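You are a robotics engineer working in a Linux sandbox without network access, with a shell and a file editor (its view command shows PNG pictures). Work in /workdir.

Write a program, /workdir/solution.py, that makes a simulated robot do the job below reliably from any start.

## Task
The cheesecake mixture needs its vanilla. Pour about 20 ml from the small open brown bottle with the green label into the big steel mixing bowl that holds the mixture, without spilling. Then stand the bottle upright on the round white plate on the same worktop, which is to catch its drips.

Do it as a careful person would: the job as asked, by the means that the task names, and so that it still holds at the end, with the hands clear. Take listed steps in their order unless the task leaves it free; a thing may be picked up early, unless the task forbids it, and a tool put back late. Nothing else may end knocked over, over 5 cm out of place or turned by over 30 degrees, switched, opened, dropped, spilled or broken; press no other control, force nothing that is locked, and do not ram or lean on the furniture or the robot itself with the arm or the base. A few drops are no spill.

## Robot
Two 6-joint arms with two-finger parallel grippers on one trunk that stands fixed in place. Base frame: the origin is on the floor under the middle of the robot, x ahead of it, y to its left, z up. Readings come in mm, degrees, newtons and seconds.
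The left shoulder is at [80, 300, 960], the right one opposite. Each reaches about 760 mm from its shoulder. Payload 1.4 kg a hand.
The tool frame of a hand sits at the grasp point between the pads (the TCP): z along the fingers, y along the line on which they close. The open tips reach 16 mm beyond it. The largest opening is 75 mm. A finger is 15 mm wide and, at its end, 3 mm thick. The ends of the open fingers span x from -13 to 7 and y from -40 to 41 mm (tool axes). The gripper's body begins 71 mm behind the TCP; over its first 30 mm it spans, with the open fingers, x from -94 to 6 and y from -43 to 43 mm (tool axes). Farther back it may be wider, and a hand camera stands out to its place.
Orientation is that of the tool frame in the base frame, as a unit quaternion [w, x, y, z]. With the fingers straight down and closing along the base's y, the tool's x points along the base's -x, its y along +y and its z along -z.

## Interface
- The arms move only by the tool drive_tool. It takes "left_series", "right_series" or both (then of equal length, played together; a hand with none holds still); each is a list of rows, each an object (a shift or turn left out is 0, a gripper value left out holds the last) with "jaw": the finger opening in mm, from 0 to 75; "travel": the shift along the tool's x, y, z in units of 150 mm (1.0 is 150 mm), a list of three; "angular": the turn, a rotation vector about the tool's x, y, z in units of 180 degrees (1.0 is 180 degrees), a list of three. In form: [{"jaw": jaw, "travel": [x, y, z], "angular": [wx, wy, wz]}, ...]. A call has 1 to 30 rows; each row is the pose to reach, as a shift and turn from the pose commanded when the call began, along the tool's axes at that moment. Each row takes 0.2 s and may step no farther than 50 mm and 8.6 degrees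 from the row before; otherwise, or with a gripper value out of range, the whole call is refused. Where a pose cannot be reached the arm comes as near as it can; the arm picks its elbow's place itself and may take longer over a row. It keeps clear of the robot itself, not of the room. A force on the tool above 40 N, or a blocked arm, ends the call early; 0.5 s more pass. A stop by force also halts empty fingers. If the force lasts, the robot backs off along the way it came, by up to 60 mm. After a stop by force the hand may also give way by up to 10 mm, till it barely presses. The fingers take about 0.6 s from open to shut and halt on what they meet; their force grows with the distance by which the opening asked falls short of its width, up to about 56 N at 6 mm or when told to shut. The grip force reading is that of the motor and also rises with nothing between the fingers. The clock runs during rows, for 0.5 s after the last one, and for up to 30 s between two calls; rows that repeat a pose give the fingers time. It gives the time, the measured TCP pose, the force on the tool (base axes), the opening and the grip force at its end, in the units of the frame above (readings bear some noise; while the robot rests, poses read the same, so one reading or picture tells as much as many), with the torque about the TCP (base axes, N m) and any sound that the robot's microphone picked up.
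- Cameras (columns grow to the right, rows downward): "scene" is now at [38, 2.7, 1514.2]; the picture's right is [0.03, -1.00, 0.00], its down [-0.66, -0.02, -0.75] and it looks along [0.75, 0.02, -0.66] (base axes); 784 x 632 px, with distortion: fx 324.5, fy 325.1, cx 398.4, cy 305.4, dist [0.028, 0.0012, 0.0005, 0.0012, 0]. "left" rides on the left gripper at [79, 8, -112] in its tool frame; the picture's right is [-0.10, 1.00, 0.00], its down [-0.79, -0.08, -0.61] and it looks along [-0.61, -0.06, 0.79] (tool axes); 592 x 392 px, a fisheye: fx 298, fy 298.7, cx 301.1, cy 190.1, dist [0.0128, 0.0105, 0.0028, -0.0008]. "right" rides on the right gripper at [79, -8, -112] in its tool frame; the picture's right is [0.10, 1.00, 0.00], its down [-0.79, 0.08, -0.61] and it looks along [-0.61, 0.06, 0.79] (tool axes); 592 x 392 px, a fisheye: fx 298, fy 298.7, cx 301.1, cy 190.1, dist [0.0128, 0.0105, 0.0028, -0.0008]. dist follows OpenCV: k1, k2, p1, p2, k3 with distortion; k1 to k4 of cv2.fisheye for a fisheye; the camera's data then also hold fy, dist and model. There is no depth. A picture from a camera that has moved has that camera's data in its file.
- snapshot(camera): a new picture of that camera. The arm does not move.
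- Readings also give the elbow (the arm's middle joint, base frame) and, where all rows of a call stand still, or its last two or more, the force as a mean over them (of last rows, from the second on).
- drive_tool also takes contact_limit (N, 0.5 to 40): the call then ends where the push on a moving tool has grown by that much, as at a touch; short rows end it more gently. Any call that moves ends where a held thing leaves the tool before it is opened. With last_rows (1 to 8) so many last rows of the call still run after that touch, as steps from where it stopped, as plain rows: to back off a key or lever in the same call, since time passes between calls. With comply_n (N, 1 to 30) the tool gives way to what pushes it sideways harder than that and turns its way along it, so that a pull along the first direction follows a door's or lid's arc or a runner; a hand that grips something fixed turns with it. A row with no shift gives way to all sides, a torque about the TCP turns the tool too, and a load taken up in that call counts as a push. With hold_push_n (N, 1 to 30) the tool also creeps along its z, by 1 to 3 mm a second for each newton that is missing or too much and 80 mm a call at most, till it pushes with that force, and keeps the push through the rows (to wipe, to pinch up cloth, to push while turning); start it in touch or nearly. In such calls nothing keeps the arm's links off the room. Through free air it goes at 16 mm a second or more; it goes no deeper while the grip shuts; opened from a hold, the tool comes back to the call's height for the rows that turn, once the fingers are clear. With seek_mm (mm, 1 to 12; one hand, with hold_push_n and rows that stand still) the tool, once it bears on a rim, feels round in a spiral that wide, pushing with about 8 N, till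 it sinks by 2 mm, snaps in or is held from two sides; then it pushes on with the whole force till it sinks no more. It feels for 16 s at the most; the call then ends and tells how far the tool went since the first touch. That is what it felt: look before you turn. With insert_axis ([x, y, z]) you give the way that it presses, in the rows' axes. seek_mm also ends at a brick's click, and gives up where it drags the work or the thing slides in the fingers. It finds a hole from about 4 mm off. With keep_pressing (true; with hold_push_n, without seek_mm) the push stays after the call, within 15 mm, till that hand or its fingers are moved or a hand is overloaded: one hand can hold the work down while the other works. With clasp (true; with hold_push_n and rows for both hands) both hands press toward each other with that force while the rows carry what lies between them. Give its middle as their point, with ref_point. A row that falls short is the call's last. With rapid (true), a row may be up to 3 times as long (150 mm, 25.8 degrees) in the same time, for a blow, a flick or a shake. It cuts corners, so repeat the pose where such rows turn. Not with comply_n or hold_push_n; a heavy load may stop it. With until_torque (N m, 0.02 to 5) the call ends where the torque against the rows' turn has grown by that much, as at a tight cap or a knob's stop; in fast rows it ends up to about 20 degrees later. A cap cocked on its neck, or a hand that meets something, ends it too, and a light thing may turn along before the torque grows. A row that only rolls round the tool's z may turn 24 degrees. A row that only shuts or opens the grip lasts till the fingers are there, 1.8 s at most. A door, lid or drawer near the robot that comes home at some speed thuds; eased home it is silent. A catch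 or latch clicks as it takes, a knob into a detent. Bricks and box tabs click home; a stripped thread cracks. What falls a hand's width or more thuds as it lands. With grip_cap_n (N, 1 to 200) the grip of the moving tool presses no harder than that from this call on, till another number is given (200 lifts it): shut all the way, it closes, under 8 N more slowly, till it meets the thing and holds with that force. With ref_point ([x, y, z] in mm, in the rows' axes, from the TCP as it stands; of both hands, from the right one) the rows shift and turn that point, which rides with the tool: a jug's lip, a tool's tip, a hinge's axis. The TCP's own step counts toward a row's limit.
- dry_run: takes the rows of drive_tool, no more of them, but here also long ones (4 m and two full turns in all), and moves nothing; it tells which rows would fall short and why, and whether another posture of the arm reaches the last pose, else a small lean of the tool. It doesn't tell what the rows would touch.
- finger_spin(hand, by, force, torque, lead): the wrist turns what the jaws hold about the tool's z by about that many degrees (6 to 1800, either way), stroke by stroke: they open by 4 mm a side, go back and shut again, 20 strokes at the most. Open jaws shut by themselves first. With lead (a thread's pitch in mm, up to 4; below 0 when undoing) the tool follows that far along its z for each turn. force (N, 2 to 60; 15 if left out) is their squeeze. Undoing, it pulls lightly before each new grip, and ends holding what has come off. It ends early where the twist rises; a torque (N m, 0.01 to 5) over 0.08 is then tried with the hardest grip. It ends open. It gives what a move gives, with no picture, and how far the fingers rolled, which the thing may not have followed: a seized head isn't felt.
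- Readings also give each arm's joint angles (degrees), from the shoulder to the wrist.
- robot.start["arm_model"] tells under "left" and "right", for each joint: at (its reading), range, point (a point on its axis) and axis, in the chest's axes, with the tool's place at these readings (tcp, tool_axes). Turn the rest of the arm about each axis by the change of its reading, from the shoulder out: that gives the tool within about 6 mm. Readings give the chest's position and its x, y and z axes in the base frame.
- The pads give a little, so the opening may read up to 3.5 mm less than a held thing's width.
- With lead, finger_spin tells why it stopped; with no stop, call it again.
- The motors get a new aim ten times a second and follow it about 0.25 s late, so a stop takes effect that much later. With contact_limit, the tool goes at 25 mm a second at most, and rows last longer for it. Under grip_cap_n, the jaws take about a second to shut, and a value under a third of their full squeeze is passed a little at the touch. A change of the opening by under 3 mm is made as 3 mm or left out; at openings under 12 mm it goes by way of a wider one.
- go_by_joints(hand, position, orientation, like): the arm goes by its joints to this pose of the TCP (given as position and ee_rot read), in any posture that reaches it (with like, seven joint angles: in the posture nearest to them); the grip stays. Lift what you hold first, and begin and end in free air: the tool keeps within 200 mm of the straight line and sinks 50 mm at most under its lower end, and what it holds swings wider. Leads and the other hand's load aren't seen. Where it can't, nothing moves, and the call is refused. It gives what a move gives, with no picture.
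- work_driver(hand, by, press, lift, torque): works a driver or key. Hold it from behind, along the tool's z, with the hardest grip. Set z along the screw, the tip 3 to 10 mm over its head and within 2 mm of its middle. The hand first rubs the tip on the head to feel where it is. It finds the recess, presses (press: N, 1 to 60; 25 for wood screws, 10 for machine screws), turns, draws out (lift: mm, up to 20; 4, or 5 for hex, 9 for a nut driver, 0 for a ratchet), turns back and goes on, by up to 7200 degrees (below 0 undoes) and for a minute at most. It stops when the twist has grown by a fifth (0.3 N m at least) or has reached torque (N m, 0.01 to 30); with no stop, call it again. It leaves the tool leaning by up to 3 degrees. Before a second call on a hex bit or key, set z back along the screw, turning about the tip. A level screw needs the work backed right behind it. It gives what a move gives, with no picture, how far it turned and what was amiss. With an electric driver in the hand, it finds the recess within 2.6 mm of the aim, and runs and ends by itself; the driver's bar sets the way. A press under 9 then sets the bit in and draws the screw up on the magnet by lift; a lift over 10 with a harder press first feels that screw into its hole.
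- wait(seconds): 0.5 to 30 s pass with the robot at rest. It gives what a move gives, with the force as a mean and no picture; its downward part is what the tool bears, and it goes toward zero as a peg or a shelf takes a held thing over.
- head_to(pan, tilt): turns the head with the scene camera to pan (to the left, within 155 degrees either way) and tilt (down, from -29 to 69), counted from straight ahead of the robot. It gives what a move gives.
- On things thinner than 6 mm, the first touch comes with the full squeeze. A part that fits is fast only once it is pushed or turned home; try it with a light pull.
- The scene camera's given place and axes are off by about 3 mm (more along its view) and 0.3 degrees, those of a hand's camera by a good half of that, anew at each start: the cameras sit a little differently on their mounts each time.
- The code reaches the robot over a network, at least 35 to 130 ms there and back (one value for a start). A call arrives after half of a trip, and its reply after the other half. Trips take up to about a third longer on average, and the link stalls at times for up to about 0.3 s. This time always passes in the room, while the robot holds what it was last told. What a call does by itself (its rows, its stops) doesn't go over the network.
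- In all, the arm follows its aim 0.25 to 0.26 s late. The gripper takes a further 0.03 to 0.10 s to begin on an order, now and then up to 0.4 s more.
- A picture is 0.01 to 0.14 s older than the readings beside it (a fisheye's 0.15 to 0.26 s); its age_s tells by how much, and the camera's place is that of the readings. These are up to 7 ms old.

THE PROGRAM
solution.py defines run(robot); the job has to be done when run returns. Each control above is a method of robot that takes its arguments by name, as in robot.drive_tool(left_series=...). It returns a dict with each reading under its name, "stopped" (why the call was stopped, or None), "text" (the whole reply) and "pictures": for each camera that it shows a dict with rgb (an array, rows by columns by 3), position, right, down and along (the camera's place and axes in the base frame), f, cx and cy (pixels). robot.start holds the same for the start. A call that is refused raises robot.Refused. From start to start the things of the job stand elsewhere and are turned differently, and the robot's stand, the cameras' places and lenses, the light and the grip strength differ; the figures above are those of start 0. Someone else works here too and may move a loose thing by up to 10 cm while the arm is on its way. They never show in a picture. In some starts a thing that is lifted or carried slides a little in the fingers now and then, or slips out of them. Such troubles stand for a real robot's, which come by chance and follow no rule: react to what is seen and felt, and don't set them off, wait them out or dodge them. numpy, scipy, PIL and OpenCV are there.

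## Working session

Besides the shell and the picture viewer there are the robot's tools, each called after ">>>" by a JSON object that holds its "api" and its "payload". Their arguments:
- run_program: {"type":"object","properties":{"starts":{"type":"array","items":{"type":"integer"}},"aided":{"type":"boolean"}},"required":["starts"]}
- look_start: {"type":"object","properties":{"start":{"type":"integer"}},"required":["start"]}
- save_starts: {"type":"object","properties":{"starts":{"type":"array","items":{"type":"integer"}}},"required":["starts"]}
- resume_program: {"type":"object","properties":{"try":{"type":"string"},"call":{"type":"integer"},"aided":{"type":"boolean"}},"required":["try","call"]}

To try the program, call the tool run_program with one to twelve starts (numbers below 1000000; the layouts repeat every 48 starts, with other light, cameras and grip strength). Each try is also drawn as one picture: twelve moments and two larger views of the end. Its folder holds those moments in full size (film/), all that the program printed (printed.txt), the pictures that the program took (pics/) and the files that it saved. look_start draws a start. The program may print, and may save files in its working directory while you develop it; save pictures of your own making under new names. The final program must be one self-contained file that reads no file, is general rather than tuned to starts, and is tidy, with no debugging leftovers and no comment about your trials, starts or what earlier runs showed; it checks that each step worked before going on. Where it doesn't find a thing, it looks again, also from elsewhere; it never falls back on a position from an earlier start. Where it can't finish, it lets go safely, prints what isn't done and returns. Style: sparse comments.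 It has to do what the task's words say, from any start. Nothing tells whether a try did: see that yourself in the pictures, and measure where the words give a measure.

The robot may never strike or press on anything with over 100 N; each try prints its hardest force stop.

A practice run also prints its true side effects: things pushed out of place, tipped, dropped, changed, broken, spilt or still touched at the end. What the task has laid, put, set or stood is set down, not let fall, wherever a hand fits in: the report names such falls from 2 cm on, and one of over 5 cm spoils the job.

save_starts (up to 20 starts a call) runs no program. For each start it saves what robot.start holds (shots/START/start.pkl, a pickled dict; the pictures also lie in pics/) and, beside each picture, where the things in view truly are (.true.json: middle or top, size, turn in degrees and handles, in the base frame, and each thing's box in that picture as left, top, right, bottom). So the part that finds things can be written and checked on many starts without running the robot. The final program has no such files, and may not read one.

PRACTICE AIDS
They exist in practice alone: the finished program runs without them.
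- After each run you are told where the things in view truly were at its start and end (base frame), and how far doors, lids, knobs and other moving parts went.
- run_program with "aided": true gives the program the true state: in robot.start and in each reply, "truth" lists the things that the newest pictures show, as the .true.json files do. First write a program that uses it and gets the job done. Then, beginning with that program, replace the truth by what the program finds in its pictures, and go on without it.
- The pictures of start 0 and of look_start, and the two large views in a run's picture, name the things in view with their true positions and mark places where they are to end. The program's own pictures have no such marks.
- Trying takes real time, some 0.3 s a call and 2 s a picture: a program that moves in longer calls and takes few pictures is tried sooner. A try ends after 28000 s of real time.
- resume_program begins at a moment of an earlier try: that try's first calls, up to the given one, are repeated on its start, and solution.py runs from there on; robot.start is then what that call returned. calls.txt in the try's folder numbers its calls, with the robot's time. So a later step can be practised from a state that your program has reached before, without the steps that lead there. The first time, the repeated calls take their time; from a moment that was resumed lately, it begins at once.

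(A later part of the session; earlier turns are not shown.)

```bash
cd /workdir && ls dev && wc -l dev/base.py dev/vis.py dev/job.py solution.py && cat dev/vis.py
```

```text
base.py
bfit.py
bfit2.py
bfit2_b.py
bfit3.py
bfit4.py
bfit5.py
bfit_b.py
bset.py
build.py
cap.py
dd.py
dd10.py
dd11.py
dd2.py
dd3.py
dd4.py
dd5.py
dd6.py
dd7.py
dd8.py
dd9.py
devlog.py
draw.py
e1.py
e2.py
e3.py
e4.py
ecommon.py
final_v8.py
fing.py
geo.py
grid.py
job.py
lg.sh
lib.py
m1.png
mock.py
mont.py
off.py
onset_view.py
pk.py
pl.sh
post.py
prof.py
q7.py
reach.py
sum.sh
tab.py
tf.py
top.py
tri.py
tv.py
tv2.py
v3
v5
vert.py
vis.py
wl.py
x1.py
x_block.py
x_dump.py
x_fill.py
x_grip.py
x_inject.py
x_wrist.py
z.png
z1.png
z2.png
  213 dev/base.py
  250 dev/vis.py
  446 dev/job.py
  878 solution.py
 1787 total
class View:
    def __init__(self, picture):
        self.cam = picture
        self.eye = np.array(picture['position'], float)
        self.axes = np.array([picture['right'], picture['down'], picture['along']], float)
        self.rgb = picture['rgb'].astype(np.float32)
        self.log = np.log(cv2.GaussianBlur(self.rgb, (0, 0), 0.6) + 10)

    def project(self, points):
        c, k = self.cam, self.cam['dist']
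        x, y, z = np.moveaxis((points - self.eye) @ self.axes.T, -1, 0)
        if c['model'] == 'fisheye':
            r = np.hypot(x, y) + 1e-9
            t = np.arctan2(r, z)
            s = t * np.polyval([k[3], k[2], k[1], k[0], 1], t * t) / r
            x, y = x * s, y * s
        else:
            z = np.maximum(z, 0.2 * np.hypot(x, y) + 1e-6)
            a, b = x / z, y / z
            r2 = a * a + b * b
            s = np.polyval([k[4], k[1], k[0], 1], r2)
            x = a * s + 2 * k[2] * a * b + k[3] * (r2 + 2 * a * a)
            y = b * s + k[2] * (r2 + 2 * b * b) + 2 * k[3] * a * b
        return np.stack([c['cx'] + c['f'] * x, c['cy'] + c['fy'] * y], -1)

    def ray(self, pixels):
        c = self.cam
        K = np.array([[c['f'], 0, c['cx']], [0, c['fy'], c['cy']], [0, 0, 1]])
        undo = cv2.fisheye.undistortPoints if c['model'] == 'fisheye' else cv2.undistortPoints
        xy = undo(np.reshape(pixels, (-1, 1, 2)).astype(float), K, np.array(c['dist'], float))
        return unit(xy.reshape(np.shape(pixels)) @ self.axes[:2] + self.axes[2])

    def sample(self, image, points):
        uv = self.project(points).astype(np.float32).reshape(len(points), -1, 2)
        out = cv2.remap(image, uv[..., 0], uv[..., 1], cv2.INTER_LINEAR, borderMode=cv2.BORDER_REPLICATE)
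        return out.reshape(points.shape[:-1] + image.shape[2:])

    def pixel_mm(self, point):
        return np.linalg.norm(point - self.eye) / self.cam['f']

    def green(self):
        r, g, b = np.moveaxis(self.log, -1, 0)
        return np.clip(np.minimum(g - r, 1.5 * (g - b) + 0.25) / 0.3, 0, 1)


def climb(score, start, spread, rounds=14, count=250):
    rng = np.random.default_rng(0)
    best, cov = np.array(start, float), np.diag(np.square(spread, dtype=float))
    for _ in range(rounds):
        tries = rng.multivariate_normal(best, cov, count)
        tries[0] = best
        values = score(tries)
        top = np.argsort(-values)[:count // 10]
        best, cov = tries[top[0]], 0.4 * cov + 0.6 * np.cov(tries[top].T)
    return best, values[top[0]]


def lattice(*ranges):
    return np.stack(np.meshgrid(*ranges, indexing='ij'), -1).reshape(-1, len(ranges))


def work_area(z):
    return lattice(np.arange(400, 900, 5.0), np.arange(-450, 450, 5.0), [z])


def label_score(view, green, middle, axis, reach):
    """How well bottles with these label middles and axes fit: both stripes, the outline and the green."""
    base = middle - np.mean(STRIPES) * axis
    side = unit(np.cross(axis, view.eye - middle))
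    front = np.cross(side, axis)

    def surface(angles, heights, radius):
        ring = np.cos(angles)[..., None] * front[:, None] + np.sin(angles)[..., None] * side[:, None]
        return (base[:, None] + radius * ring)[:, :, None] + np.asarray(heights)[:, None] * axis[:, None, None]

    around = np.radians(np.linspace(-66, 66, 15))[None]
    offsets = np.array([-1, -1, 1, 1]) * STRIPE_W / 2 + np.array([-1, 1, -1, 1]) * np.minimum(reach, [9, 2, 2, 9])
    red = view.sample(view.log, surface(around, np.add.outer(STRIPES, offsets).ravel(), BOTTLE_R))[..., 0]
    red = red.reshape(len(middle), -1, 2, 4)
    rise, fall = red[..., 1] - red[..., 0], red[..., 2] - red[..., 3]
    stripes = np.tanh(0.35 * (rise + fall) + 0.6 * np.minimum(rise, fall)).mean(1)

    limb = np.arccos(BOTTLE_R / np.linalg.norm(np.cross(axis, view.eye - middle), axis=1))[:, None] * [-1, 1]
    heights = np.linspace(6, 68, 16)
    step = view.sample(view.log, surface(limb, heights, BOTTLE_R - reach)) \
        - view.sample(view.log, surface(limb, heights, BOTTLE_R + reach))
    outline = np.tanh(np.linalg.norm(step, axis=-1)).mean((1, 2))

    heights = np.linspace(16, 57, 6)
    colour = view.sample(green, surface(around, heights, BOTTLE_R)).mean((1, 2)) \
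        - view.sample(green, surface(limb, heights, BOTTLE_R + 2 + 2 * reach)).mean((1, 2))
    return 0.3 * stripes.sum(1) + 0.4 * stripes.min(1) + 0.6 * outline + 0.5 * np.minimum(colour, 0.35)


def green_patches(green, least):
    mask = cv2.morphologyEx((green > 0.7).astype(np.uint8), cv2.MORPH_CLOSE, np.ones((3, 3), np.uint8))
    _, _, stats, centres = cv2.connectedComponentsWithStats(mask)
    order = 1 + np.argsort(-stats[1:, cv2.CC_STAT_AREA])
    return [(centres[i], stats[i, cv2.CC_STAT_HEIGHT]) for i in order[:12] if stats[i, cv2.CC_STAT_AREA] >= least]


def find_standing_bottle(view, plate):
    """Try the bottle's outline and label at the greenest places of the work area."""
    green, places = view.green(), work_area(WORKTOP + np.mean(STRIPES))
    greenness = view.sample(cv2.GaussianBlur(green, (0, 0), 1.5), places[:, None])[:, 0]
    found, most = None, 0.0
    for _ in range(6):
        guess = places[np.argmax(greenness)]
        greenness[np.linalg.norm(places - guess, axis=1) < 45] = -1
        floor = PLATE_WELL_Z if apart(guess, plate) < PLATE_R - 10 else WORKTOP

        def score(xy):
            middle = np.c_[xy, np.full(len(xy), floor + np.mean(STRIPES))]
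            return label_score(view, green, middle, np.tile(UP, (len(xy), 1)), view.pixel_mm(guess))

        grid = guess[:2] + lattice(np.arange(-50, 70, 2.0), np.arange(-40, 41, 2.0))
        xy, value = climb(score, grid[np.argmax(score(grid))], [2, 2], 5, 100)
        if value > most:
            found, most = np.r_[xy, floor], value
    return found, most


def fit_bottle(view, base, axis, leeway=45, nearer=0.2):
    """The bottle's base and axis near a guess, in the frame that the camera's readings give."""
    green = view.green()
    middle = base + np.mean(STRIPES) * axis
    distance = np.linalg.norm(middle - view.eye)
    depth = (middle - view.eye) / distance
    side = unit(np.cross(axis, depth))
    frame = np.array([side, np.cross(depth, side), depth])

    def pose(x):
        at = view.eye + (middle - view.eye + x[:, :2] @ frame[:2]) * (1 + x[:, 2:3] / distance)
        return at, unit(axis + np.radians(x[:, 3:]) @ [side, np.cross(axis, side)])

    def score(reach):
        reach = max(reach, view.pixel_mm(middle))
        return lambda x: label_score(view, green, *pose(x), reach) - 0.0004 * np.square(x[:, 3:]).sum(1)

    span = np.arange(-leeway, leeway + 1, 3.0)
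    grid = lattice(span, span, np.linspace(-nearer, nearer, 7) * distance, [0], [0])
    values = np.concatenate([score(3.0)(part) for part in np.array_split(grid, 1 + len(grid) // 2000)])
    fits = [climb(score(2.0), grid[i], [3, 2, 0.04 * distance, 4, 3], 6, 200) for i in np.argsort(-values)[:4]]
    x = max(fits, key=lambda fit: fit[1])[0]
    x, value = climb(score(0.9), x, [1, 1, 0.015 * distance, 1.5, 2])
    at, axis = pose(x[None])
    return at[0] - np.mean(STRIPES) * axis[0], axis[0], value


def spot_bottle(view, base, axis):
    """The upright bottle in a hand camera's view: near the guess, else at any green patch."""
    best = fit_bottle(view, base, axis)
    for pixel, rows in green_patches(view.green(), 120)[:4]:
        if best[2] > SURE:
            break
        middle = view.eye + view.ray(pixel) * (STRIPES[1] - STRIPES[0] - STRIPE_W) * view.cam['f'] / rows
        if np.linalg.norm(middle - base) < 200:
            fit = fit_bottle(view, middle - np.mean(STRIPES) * axis, axis, 30, 0.3)
            best = max(best, fit, key=lambda f: f[2])
    return best


def circle(centres, radius, count=72):
    a = np.linspace(0, 2 * np.pi, count, endpoint=False)
    return centres[:, None] + radius * np.c_[np.cos(a), np.sin(a), 0 * a]


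def find_circle(score, grid):
    values = np.concatenate([score(part, 6.0) for part in np.array_split(grid, 1 + len(grid) // 4000)])
    spread = np.minimum(np.ptp(grid, axis=0), 5)
    fits = [climb(lambda at: score(at, 3.0), grid[i], spread, 7, 100) for i in np.argsort(-values)[:5]]
    return max(fits, key=lambda fit: fit[1])


def find_plate(view):
    grey = view.log.min(-1)

    def score(centres, reach):
        inner, outer, well = (view.sample(grey, circle(centres + (PLATE_RIM_Z - PLATE_WELL_Z) * UP, radius))
                              for radius in (PLATE_R - reach - 1, PLATE_R + reach + 1, PLATE_R * 0.6))
        return np.tanh(0.7 * np.minimum(inner - outer, well - outer + 0.3)).mean(1)

    return find_circle(score, work_area(PLATE_WELL_Z))


def find_bowl(view, grid=None):
    """The centre of the rim: the picture's edges run along both of its circles, and the mixture lies within."""
    grid = work_area(RIM_Z) if grid is None else grid
    warm = np.clip(view.log[..., 1] - view.log[..., 2], -0.1, 0.15)
    slopes = {}
    for reach, mm in ((6.0, 3.0), (3.0, 1.1)):
        blur = max(0.7, mm / view.pixel_mm(grid.mean(0)))
        dy, dx = np.gradient(cv2.GaussianBlur(view.log.mean(-1), (0, 0), blur)[1:-1, 1:-1] * blur)
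        slopes[reach] = np.pad(np.dstack([dx, dy]), ((1, 1), (1, 1), (0, 0)))

    def score(centres, reach):
        total = view.sample(warm, circle(centres, 0.6 * BOWL_R))
        for ring in (circle(centres, BOWL_R), circle(centres, BOWL_R - RIM_W)):
            uv, slope = view.project(ring), view.sample(slopes[reach], ring)
            way = unit(np.roll(uv, 1, 1) - np.roll(uv, -1, 1))
            along, across = (slope * way).sum(-1), (slope * way[..., ::-1]) @ [1, -1]
            total = total + np.tanh(25 * np.maximum(np.abs(across) - 4 * np.abs(along), 0)) / 2
        return total.mean(1)

    return find_circle(score, grid)


def find_vertical(view, guess):
    """The direction that the room's upright edges share, in the frame that the camera's readings give."""
    grey = cv2.createCLAHE(3.0, (4, 4)).apply(view.rgb[..., 2].astype(np.uint8))
    ends = view.ray(cv2.createLineSegmentDetector().detect(grey)[0].reshape(-1, 2, 2))
    normals = np.cross(ends[:, 0], ends[:, 1])
    pixels = np.linalg.norm(normals, axis=1) * view.cam['f']
    normals, pixels = unit(normals[pixels > 18]), pixels[pixels > 18]

    def score(leans):
        off = np.degrees(unit(np.c_[np.radians(leans), np.ones(len(leans))]) @ normals.T)
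        return np.exp(-np.square(off)) @ pixels

    grid = np.degrees(guess[:2]) + lattice(np.arange(-4.5, 4.6, 0.5), np.arange(-4.5, 4.6, 0.5))
    lean, support = climb(score, grid[np.argmax(score(grid))], [0.4, 0.4], 5, 100)
    return unit(np.r_[np.radians(lean), 1]), support


def streaks(pictures, lip, up, toward):
    """How strongly each picture shows passing reddish streaks: under the lip, and well away from there."""
    frames = np.array([p['rgb'] for p in pictures], np.float32)
    typical = np.median(frames, 0)
    lit = ((typical > 40) & (typical < 210)).all(-1)
    gains = frames[:, lit].sum(1) / typical[lit].sum(0)
    frames = np.minimum(frames / gains[:, None, None], 250 / gains.max(0))

    under_lip = lip + np.array([[-70, -32], [-200, -45], [-200, 50], [-70, 32]]) @ [up, toward]
    corners = View(pictures[-1]).project(under_lip)
    band = cv2.fillConvexPoly(np.zeros(lit.shape, np.uint8), corners.astype(np.int32), 1)
    away = cv2.dilate(band, np.ones((301, 141), np.uint8)) > cv2.dilate(band, np.ones((61, 61), np.uint8))
    fall = unit(corners[1] + corners[2] - corners[0] - corners[3])
    y, x = np.mgrid[-7:8, -7:8]
    along, across = x * fall[0] + y * fall[1], y * fall[0] - x * fall[1]
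    thin, wide = (np.exp(-0.5 * (along / 2.2) ** 2 - 0.5 * (across / width) ** 2) for width in (0.9, 3.0))
    thin, wide = thin / thin.sum(), wide / wide.sum()
    lines = np.array([cv2.filter2D(frame.mean(-1), -1, thin - wide) for frame in frames])
    tint = np.array([cv2.filter2D(frame @ np.float32([0.5, -1, 0.5]), -1, thin) for frame in frames])

    typical = np.median(lines, 0)
    passing = np.abs(lines[1:-1] - np.median([lines[:-2], lines[1:-1], lines[2:]], 0)) \
        - 0.1 * (cv2.dilate(typical, None) - cv2.erode(typical, None))
    strength = np.sqrt(np.maximum(passing, 0) * np.maximum(tint - np.median(tint, 0), 0)[1:-1])
    peaks = np.array([s * (s == cv2.dilate(s, np.ones((5, 5), np.uint8))) for s in strength])
    return np.sort(peaks[:, band > 0])[:, -3:].mean(1), np.sort(peaks[:, away])[:, -15:-3].mean(1)
```

```bash
cd /workdir && cat dev/job.py
```

```text
def ml_per_degree(onset):
    """What further tilt yields once it runs; a low level, which runs later, gives less."""
    return 5.0 - 0.08 * (onset - 82)


class Job:
    def __init__(self, robot):
        self.robot = robot
        # The pouring grip is flat and shallow, so that the lower finger stays out of the stream.
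        self.left = Hand(robot, 'left', pitch=26, height=52, short=7)
        self.right = Hand(robot, 'right', pitch=26, height=58, short=3)
        self.bowl, self.plate, self.free_spot = None, None, None
        self.due, self.trail, self.doubts = DOSE_ML, [], []

    @property
    def poured(self):
        return self.due < 4

    def picture(self, camera):
        reply = self.robot.snapshot(camera=camera)  #DEV
        self.truth = {t['name']: t for t in reply.get('truth', [])}  #DEV
        return reply['pictures'][camera]  #DEV
        return self.robot.snapshot(camera=camera)['pictures'][camera]

    def view(self, camera):
        return View(self.picture(camera))

    def doubt(self, what, times):
        """Start the step anew, unless that has been done so many times for the same reason."""
        self.doubts.append(what)
        if self.doubts.count(what) <= times:
            raise Retry(what)

    def locate(self, finder, least, view):
        """The best sighting and its score, with further looks from other head poses while it is poor."""
        best = finder(view)
        for pan, tilt in HEAD_POSES:
            if best[1] < least:
                self.robot.head_to(pan=pan, tilt=tilt)
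                best = max(best, finder(self.view('scene')), key=lambda sighting: sighting[1])
        log('locate', finder.__name__, None if best[0] is None else best[0].round(), round(best[1], 2))  #DEV
        return best

    def survey(self):
        view = self.view('scene')
        self.bowl, bowl_score = self.locate(find_bowl, BOWL_SEEN, view)
        self.plate, plate_score = self.locate(find_plate, PLATE_SEEN, view)
        if bowl_score < BOWL_SEEN or plate_score < PLATE_SEEN:
            raise Failed(f'the {"bowl" if bowl_score < BOWL_SEEN else "plate"} was not found')
        spot, score = self.locate(lambda v: find_standing_bottle(v, self.plate), BOTTLE_SEEN, view)
        if spot is None or (score < BOTTLE_SEEN and not self.seen_from_near(spot)):
            raise Failed('the bottle is not seen standing')
        return spot

    def seen_from_near(self, spot):
        hand = self.choose_hand(spot)
        ahead = self.approach_direction(hand, spot)
        R = grip_frame(UP, -ahead, 48)
        hand.go(hand.within_reach(spot + 160 * UP - 135 * ahead, R), R)
        score = spot_bottle(self.view(hand.name), spot, UP)[2]
        log('near look', round(score, 2))  #DEV
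        hand.go(*hand.rest)
        return score > LIKELY

    def approach_direction(self, hand, spot):
        straight = bearing(spot - hand.arm.shoulder)
        to_bowl = flat(self.bowl - spot)
        if np.linalg.norm(to_bowl) < BOWL_R + 110:
            straight += np.clip(bearing(to_bowl) - straight, -25, 25)
        return heading(straight)

    def serves(self, hand, spot, above, bend=30):
        """Whether the hand reaches a bottle so far over a spot, with the hold it has or else with a new one."""
        if hand.held:
            return hand.reaches(*self.standing_pose(hand, spot, above), bend)
        ahead = self.approach_direction(hand, spot)
        p = spot + (hand.height + above) * UP - hand.short * ahead
        return hand.reaches(p, grip_frame(UP, -ahead, hand.pitch), bend)

    def take(self, hand, spot):
        ahead, base, axis = self.approach_direction(hand, spot), spot, UP
        stages = [(135, 105, 48), (100, 40, 30), (60, 10, hand.pitch), (hand.short, 0, hand.pitch)]
        stage = 0
        for _ in range(14):
            back, above, pitch = stages[stage]
            R = grip_frame(axis, -ahead, pitch)
            p = base + (hand.height + above) * axis - back * ahead
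            if stage == 0:
                p = hand.within_reach(p, R)
            hand.go(p, R, mm=30 if stage < 2 else 14)
            seen, seen_axis, score = spot_bottle(self.view(hand.name), base, axis)
            show(hand, f'take {stage} seen {(seen - base).round(1)} {np.degrees(seen_axis[:2]).round(1)} {score:.2f}')  #DEV
            if score < LIKELY or apart(seen, spot) > 45:
                raise Retry('the bottle is no longer where it stood')
            base, axis = seen, seen_axis
            miss = grip_frame(axis, -ahead, 0).T @ (base + hand.height * axis - hand.short * ahead - hand.p)
            slant = angle_between(hand.R[:, 2], -axis) - (90 - hand.pitch)
            if stage < 3:
                stage += 1
            elif np.all(np.abs(miss) < [4, 5, 3]) and abs(slant) < 2:
                break
        else:
            raise Retry('the fingers could not be lined up with the bottle')
        log('miss', miss.round(1), round(slant, 1))  #DEV
        hand.set_jaw(0)
        show(hand, f'shut {hand.last[hand.name + "_finger_force"]}')  #DEV
        if not 42 < hand.gap < 54:
            raise Retry('the fingers missed the bottle')
        hand.held, hand.width = (hand.R.T @ (base - hand.p), hand.R.T @ axis), hand.gap
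        self.check_hold(hand)
        base, hand.vertical = hand.bottle()
        hand.offset = np.clip(base - spot, [-12, -12, -20], [12, 12, 45])
        hand.roll_error = turn_between(hand.held[1], hand.R.T @ UP)
        log('offset', hand.offset.round(), 'vertical', np.degrees(hand.vertical[:2]).round(1))  #DEV

    def check_hold(self, hand):
        """Measure how the bottle sits in the fingers, also where it has slid down; False if it is not seen."""
        view, (base, axis), best = self.view(hand.name), hand.bottle(), (None, None, 0.0)
        for slide in (0, 25, 50):
            if best[2] < SURE:
                best = max(best, fit_bottle(view, base - slide * axis, axis, 21, 0.08), key=lambda fit: fit[2])
        base, axis, score = best
        if score > LIKELY:
            hand.held = hand.R.T @ (base - hand.p), hand.R.T @ axis
        log('hold', round(score, 2), 'h', (-hand.held[0] @ hand.held[1]).round(1), 'pitch', np.degrees(np.arcsin(-hand.held[1][2])).round(1), 'lip', (hand.held[0] + BOTTLE_H * hand.held[1]).round(1), 'read', (hand.bottle()[0] + 62 * hand.bottle()[1]).round(), tr(self))  #DEV
        return score > LIKELY

    def check_grip(self, hand, mm=11, deg=8):
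        if not self.check_hold(hand):
            self.doubt('the bottle is not seen in the fingers', 2)
        base, axis = hand.held
        if -base @ axis > hand.height + mm or np.degrees(np.arcsin(-axis[2])) > hand.pitch + deg:
            self.doubt('the bottle has slid too far in the fingers', 8)

    def lift(self, hand):
        p, R = hand.p, hand.R
        hand.shift(45 * UP + 6 * unit(flat(R[:, 2])), mm=12)
        hand.go(hand.within_reach(p + CARRY * UP, R, 25), R, 2, 5, mm=12)
        show(hand, 'lift')  #DEV
        self.check_grip(hand)

    def let_go(self, hand):
        hand.held = None
        if hand.jaw < 75:
            hand.set_jaw(75)
        back = -unit(flat(hand.R[:, 2]))
        hand.shift(45 * back + 14 * UP, mm=15)
        show(hand, 'backed')  #DEV
        if apart(hand.p, hand.arm.shoulder) > 380 and hand.p[2] < WORKTOP + 150:
            R = grip_frame(UP, back, 48)
            hand.go(hand.within_reach(hand.p + 85 * back + 95 * UP, R), R)
        hand.go(*hand.rest)

    def pour_pose(self, tilt, raised, back=0.0):
        """The left hand's pose with the lip over the bowl or so far short of it, the wrist raised by an angle."""
        hand, toward, t, e = self.left, heading(POUR_BEARING), np.radians(tilt), np.radians(raised)
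        axis, top = UP * np.cos(t) + toward * np.sin(t), UP * np.sin(t) - toward * np.cos(t)
        base, held_axis = hand.held
        R = grip_frame(axis, heading(POUR_BEARING + 90) * np.cos(e) + top * np.sin(e), hand.pitch)
        R = turn_between(R @ hand.roll_error @ held_axis, axis) @ R
        lip = self.bowl + LIP_OFFSET + flat(hand.offset) - back * toward
        p = lip - R @ (base + BOTTLE_H * held_axis)
        return np.r_[p[:2], POUR_Z + 1.4 * hand.offset[2]], R

    def rolled(self, p, R, by):
        """The pose after a turn of the last joint alone that tilts the bottle by so many degrees."""
        pivot = p + R @ self.left.arm.wrist
        Q = turn(R[:, 2] * np.radians(by) / (R[:, 2] @ heading(POUR_BEARING + 90)))
        return pivot + Q @ (p - pivot), Q @ R

    def wrist_raise(self):
        """As high over the mixer as the arm's reach allows."""
        for raised in (22, 18, 14, 10, 5):
            if self.left.reaches(*self.rolled(*self.pour_pose(82, raised), 11), 55):
                return raised
        return 0

    def tilt(self):
        return angle_between(self.left.R @ self.left.roll_error @ self.left.held[1], UP)

    def bowl_shift(self):
        """How far the bowl lies from its place under the lip, as the left hand's camera sees both."""
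        view = self.view('left')
        level = turn_between(find_vertical(view, self.left.vertical)[0], UP)
        view.axes = view.axes @ level.T
        span = np.arange(-130, 131, 6.0)
        centre, score = find_bowl(view, self.bowl + lattice(span, span, np.arange(-5, 50, 8.0)))
        base, axis = self.left.bottle()
        lip = view.eye + level @ (base + BOTTLE_H * axis - view.eye)
        log('bowl again', (lip - centre - LIP_OFFSET).round(), round(score, 2))  #DEV
        shift = flat(centre + LIP_OFFSET - lip)
        if score > BOWL_SEEN * (0.7 if np.linalg.norm(shift) < 40 else 1):
            return shift
        self.doubt('the bowl is not seen under the bottle', 1)
        return np.zeros(3)

    def carry_to_bowl(self):
        """The open bottle rises upright over its free spot and is tilted only above the rim."""
        hand = self.left
        p, R = self.standing_pose(hand, self.free_spot, RIM_Z + 30 - WORKTOP)
        hand.go(hand.within_reach(p, R), R, mm=20, deg=4)
        show(hand, 'high')  #DEV
        self.check_grip(hand)
        self.trail = [(hand.within_reach(p, R), R)]
        p, R = self.pour_pose(55, self.wrist_raise() / 2, 70)
        hand.go(hand.within_reach(p, R), R, mm=22, deg=5)
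        show(hand, 'way')  #DEV
        self.check_grip(hand, 18, 12)
        self.trail.append((hand.within_reach(p, R), R))
        for _ in range(3):
            hand.go(*self.rolled(*self.pour_pose(82, self.wrist_raise()), -14), 3, 6, mm=15, deg=3)
            show(hand, f'over {self.wrist_raise()} tilt {self.tilt():.1f}')  #DEV
            hand.ease()
            show(hand, f'eased tilt {self.tilt():.1f}')  #DEV
            self.check_grip(hand, 18, 12)
            shift = self.bowl_shift()
            if np.linalg.norm(shift) < 25:
                return
            self.bowl = self.bowl + shift
        raise Retry('the lip could not be brought over the bowl')

    def tip(self, by, pace=2):
        """Only the wrist turns, as a jerk of the arm would slop the liquid and shake the camera."""
        hand, n = self.left, int(np.ceil(abs(by) / pace))
        poses = [self.rolled(hand.aim_p, hand.aim_R, part) for part in np.linspace(0, by, n + 1)[1:]]
        try:
            reached = hand.play(poses)
        except Stopped:
            reached = hand.command(*poses[-1], mm=6, deg=1)
        if not reached:
            raise Failed('the bottle cannot be tilted far enough')
        log(f'tip {by:.2f} -> {self.tilt():.2f} read {angle_between(hand.bottle()[1], UP):.2f} t {hand.time}', tr2(hand), hand.q)  #DEV

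    def gauge(self):
        """While nothing runs yet: the true vertical and the error of the read tilt."""
        ups, errors = [], []
        for tilt in (73.5, 75, 76.5, 78):
            self.tip(max(0.5, tilt - self.tilt() - np.median(errors or [0])))
            self.left.read(self.robot.wait(seconds=1))
            view = self.view('left')
            _, axis, score = fit_bottle(view, *self.left.bottle(), 12, 0.08)
            up, support = find_vertical(view, self.left.vertical)
            log('  tilt error', round(angle_between(axis, up) - self.tilt(), 2), round(score, 2), round(support), np.degrees(up[:2]).round(1))  #DEV
            if score > LIKELY and support > 400:
                ups.append(up)
                errors.append(angle_between(axis, up) - self.tilt())
        return np.median(ups or [self.left.vertical], 0), np.median(errors or [0])

    def drops_fall(self, up):
        base, axis = self.left.bottle()
        pictures = [self.picture('left') for _ in range(12)]
        inside, outside = streaks(pictures, base + BOTTLE_H * axis, up, heading(POUR_BEARING))
        log('  flow', np.sort(inside / (1.4 + 1.15 * outside))[-2].round(2), 'of', 1, inside.round(1), np.median(outside).round(1))  #DEV
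        return np.count_nonzero(inside > 1.4 + 1.15 * outside) >= 2

    def pour(self):
        """Tilt in small steps until drops are seen; the dose is then a matter of the further tilt."""
        up, error = self.gauge()
        tilts, wet = [self.tilt()], [False]
        while sum(wet[-5:]) < 2:
            if self.tilt() + error > 93:
                raise Failed('nothing was seen to run from the bottle')
            self.tip(0.8 if self.tilt() + error < 80 else 0.4)
            wet.append(self.drops_fall(up))
            tilts.append(self.tilt())
        first = wet.index(True, -5)
        onset = np.mean(tilts[first - 1:first + 1]) + DRIP_ANGLE
        rate = ml_per_degree(onset + error)
        goal = onset + self.due / rate
        log('ONSET', round(onset - DRIP_ANGLE, 2), 'error', round(error, 2))  #DEV
        for _ in range(12):
            self.due = (goal - self.tilt()) * rate
            if self.due < 1:
                break
            self.tip(min(0.9, goal - self.tilt()))
        self.left.read(self.robot.wait(seconds=6))
        log('END', round(self.tilt(), 2), 'goal', round(goal, 2), self.left.time)  #DEV

    def carry_back(self):
        if self.left.held and self.tilt() > 70:
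            self.tip(66 - self.tilt(), 5)
            self.robot.wait(seconds=2)
        while self.trail:
            self.left.go(*self.trail.pop(), mm=22, deg=5)
            show(self.left, 'back')  #DEV

    def plate_spot(self, hand):
        """A place in the plate's flat middle; a stretched arm flexes, so it is the right hand's last resort."""
        inward = unit(flat(hand.arm.shoulder - self.plate))
        options = [(55, 0), (55, 10), (55, 20), (42, 10), (42, 20), (30, 20), (26, 26)]
        for bend, off_centre in options[:3] if hand is self.left else options:
            spot = self.plate + off_centre * inward
            if self.serves(hand, spot, CARRY, bend):
                return spot
        return None

    def clear_spot(self, near):
        """A place for both hands that keeps clear of the bowl and the plate."""
        ways = [unit(flat(thing - near)) for thing in (self.plate, self.bowl)]
        for spot in (near + d * way for d in range(0, 200, 15) for way in ways):
            if apart(spot, self.plate) > PLATE_R + 50 and apart(spot, self.bowl) > BOWL_R + 80 \
                    and self.serves(self.left, spot, CARRY) and self.serves(self.right, spot, CARRY):
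                return spot
        return near

    def safe_spot(self, hand):
        """Back to the free spot; a bottle that hangs by its neck goes down where it is, clear of the plate's rim."""
        here = hand.foot()
        if hand.width > 42 or here[2] > WORKTOP + CARRY + 25:
            return self.clear_spot(self.free_spot)
        if apart(here, self.plate) > PLATE_R + 35:
            return np.r_[here[:2], WORKTOP]
        on_plate = self.plate_spot(hand)
        return on_plate if self.poured and on_plate is not None else self.free_spot

    def standing_pose(self, hand, spot, above):
        """The pose that holds the bottle upright so far over a spot."""
        ahead = self.approach_direction(hand, spot)
        upright = unit(hand.vertical + 0.02 * ahead)
        R = grip_frame(upright, -ahead, hand.pitch)
        R = turn_between(R @ hand.held[1], upright) @ R
        return spot + hand.offset + above * UP - R @ hand.held[0], R

    def hover(self, hand, spot):
        """Come down to carrying height first, then travel low and slowly."""
        self.check_hold(hand)
        if hand.foot()[2] > WORKTOP + CARRY + 25:
            hand.go(*self.standing_pose(hand, self.free_spot, CARRY), mm=20, deg=4)
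        legs = int(np.ceil((apart(spot, hand.foot()) - 10) / 80))
        for via in np.linspace(flat(hand.foot()), flat(spot), 1 + legs)[1:]:
            p, R = self.standing_pose(hand, via + WORKTOP * UP, CARRY)
            hand.go(hand.within_reach(p, R, 25), R, mm=14, deg=4)
            show(hand, f'via {tr2(hand)}')  #DEV
            self.check_hold(hand)

    def check_plate(self):
        seen, score = find_plate(self.view('scene'))
        log('plate again', (seen - self.plate).round(), round(score, 2))  #DEV
        if score > PLATE_SEEN and apart(seen, self.plate) > 8:
            self.plate = seen
        return score > PLATE_SEEN

    def hover_over_plate(self, hand):
        """The spot on the plate under the bottle, or None if this hand does not reach the plate."""
        for _ in range(4):
            spot = self.plate_spot(hand)
            if spot is None:
                return None
            self.hover(hand, spot)
            if not self.check_plate():
                self.doubt('the plate is not seen under the bottle', 1)
            if apart(hand.foot(), self.plate) < 35 and apart(hand.foot(), spot) < 12:
                return spot
        raise Retry('the bottle could not be brought over the plate')

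    def lower(self, hand, spot):
        """Go down until the support bears the bottle."""
        hand.go(*self.standing_pose(hand, spot, min(22, hand.foot()[2] - spot[2])), mm=12, deg=3)
        heights = [hand.p[2]] * 2
        for _ in range(24):
            hand.shift(-5 * UP)
            heights.append(hand.p[2])
            borne = hand.p[2] - hand.aim_p[2]
            log(f'down {hand.foot()[2] - spot[2]:.1f} borne {borne:.1f}', tr2(hand))  #DEV
            stalled = len(heights) > 3 and heights[-3] - heights[-1] < 4 and hand.foot()[2] < spot[2] + 12
            if borne > 25 or (borne > 1 and stalled):
                hand.held = None
                return
        raise Failed('the bottle met no support')

    def choose_hand(self, spot):
        order = [self.left, self.right]
        if self.poured and self.plate_spot(self.right) is not None:
            order.reverse()
        elif self.poured and self.plate_spot(self.left) is None:
            raise Failed('the plate is out of reach')
        for hand, above in zip(order, (15, 0)):
            if self.serves(hand, spot, above):
                return hand
        raise Failed('the bottle is out of reach')

    def move_bottle(self, hand, spot):
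        """One grip: pour if that is due, then on to the plate or to where the other hand can take over."""
        if spot[2] == WORKTOP or self.free_spot is None:
            self.free_spot = self.clear_spot(flat(spot) + WORKTOP * UP)
        self.take(hand, spot)
        self.lift(hand)
        if not self.poured and hand is self.left:
            self.hover(hand, self.free_spot)
            self.carry_to_bowl()
            self.pour()
            self.carry_back()
            after_pour(self)  #DEV
            self.check_plate()
        goal = self.hover_over_plate(hand) if self.poured else None
        if goal is None:
            goal = self.clear_spot(self.free_spot)
            self.hover(hand, goal)
        self.lower(hand, goal)

    def make_safe(self, hand):
        """Leave the bowl, stand a bottle that is still held, and take the hand away."""
        for _ in range(4):
            with suppress(Failed):
                self.carry_back()
                if hand.held:
                    self.check_hold(hand)
                if hand.held and hand.foot()[2] > WORKTOP + 7:
                    spot = self.safe_spot(hand)
                    log('safe spot', spot.round())  #DEV
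                    self.hover(hand, spot)
                    self.lower(hand, spot)
                break
        self.let_go(hand)

    def run(self):
        for hand in (self.left, self.right):
            hand.go(*hand.rest)
        for _ in range(20):
            spot = self.survey()
            if self.poured and apart(spot, self.plate) < 45:
                return
            hand = self.choose_hand(spot)
            try:
                self.move_bottle(hand, spot)
            except Retry as trouble:
                print(f'{trouble}; trying again')
                show(hand, f'LOST {trouble} {tr2(hand)}')  #DEV
            except Stop: return  #DEV
            except (Failed, self.robot.Refused):
                self.make_safe(hand)
                raise
            self.make_safe(hand)
        raise Failed('the bottle kept getting away')


def run(robot):
    job = Job(robot)
    try:
        job.run()
    except (Failed, robot.Refused) as trouble:
        log('FAILED', trouble)  #DEV
        undone = 'the bottle is not standing on the plate' + ('' if job.poured else ' and the vanilla is not poured')
        print(f'Not done: {undone}, because {trouble}.')
    else:
        print('The vanilla is poured and the bottle stands on the plate.')
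```

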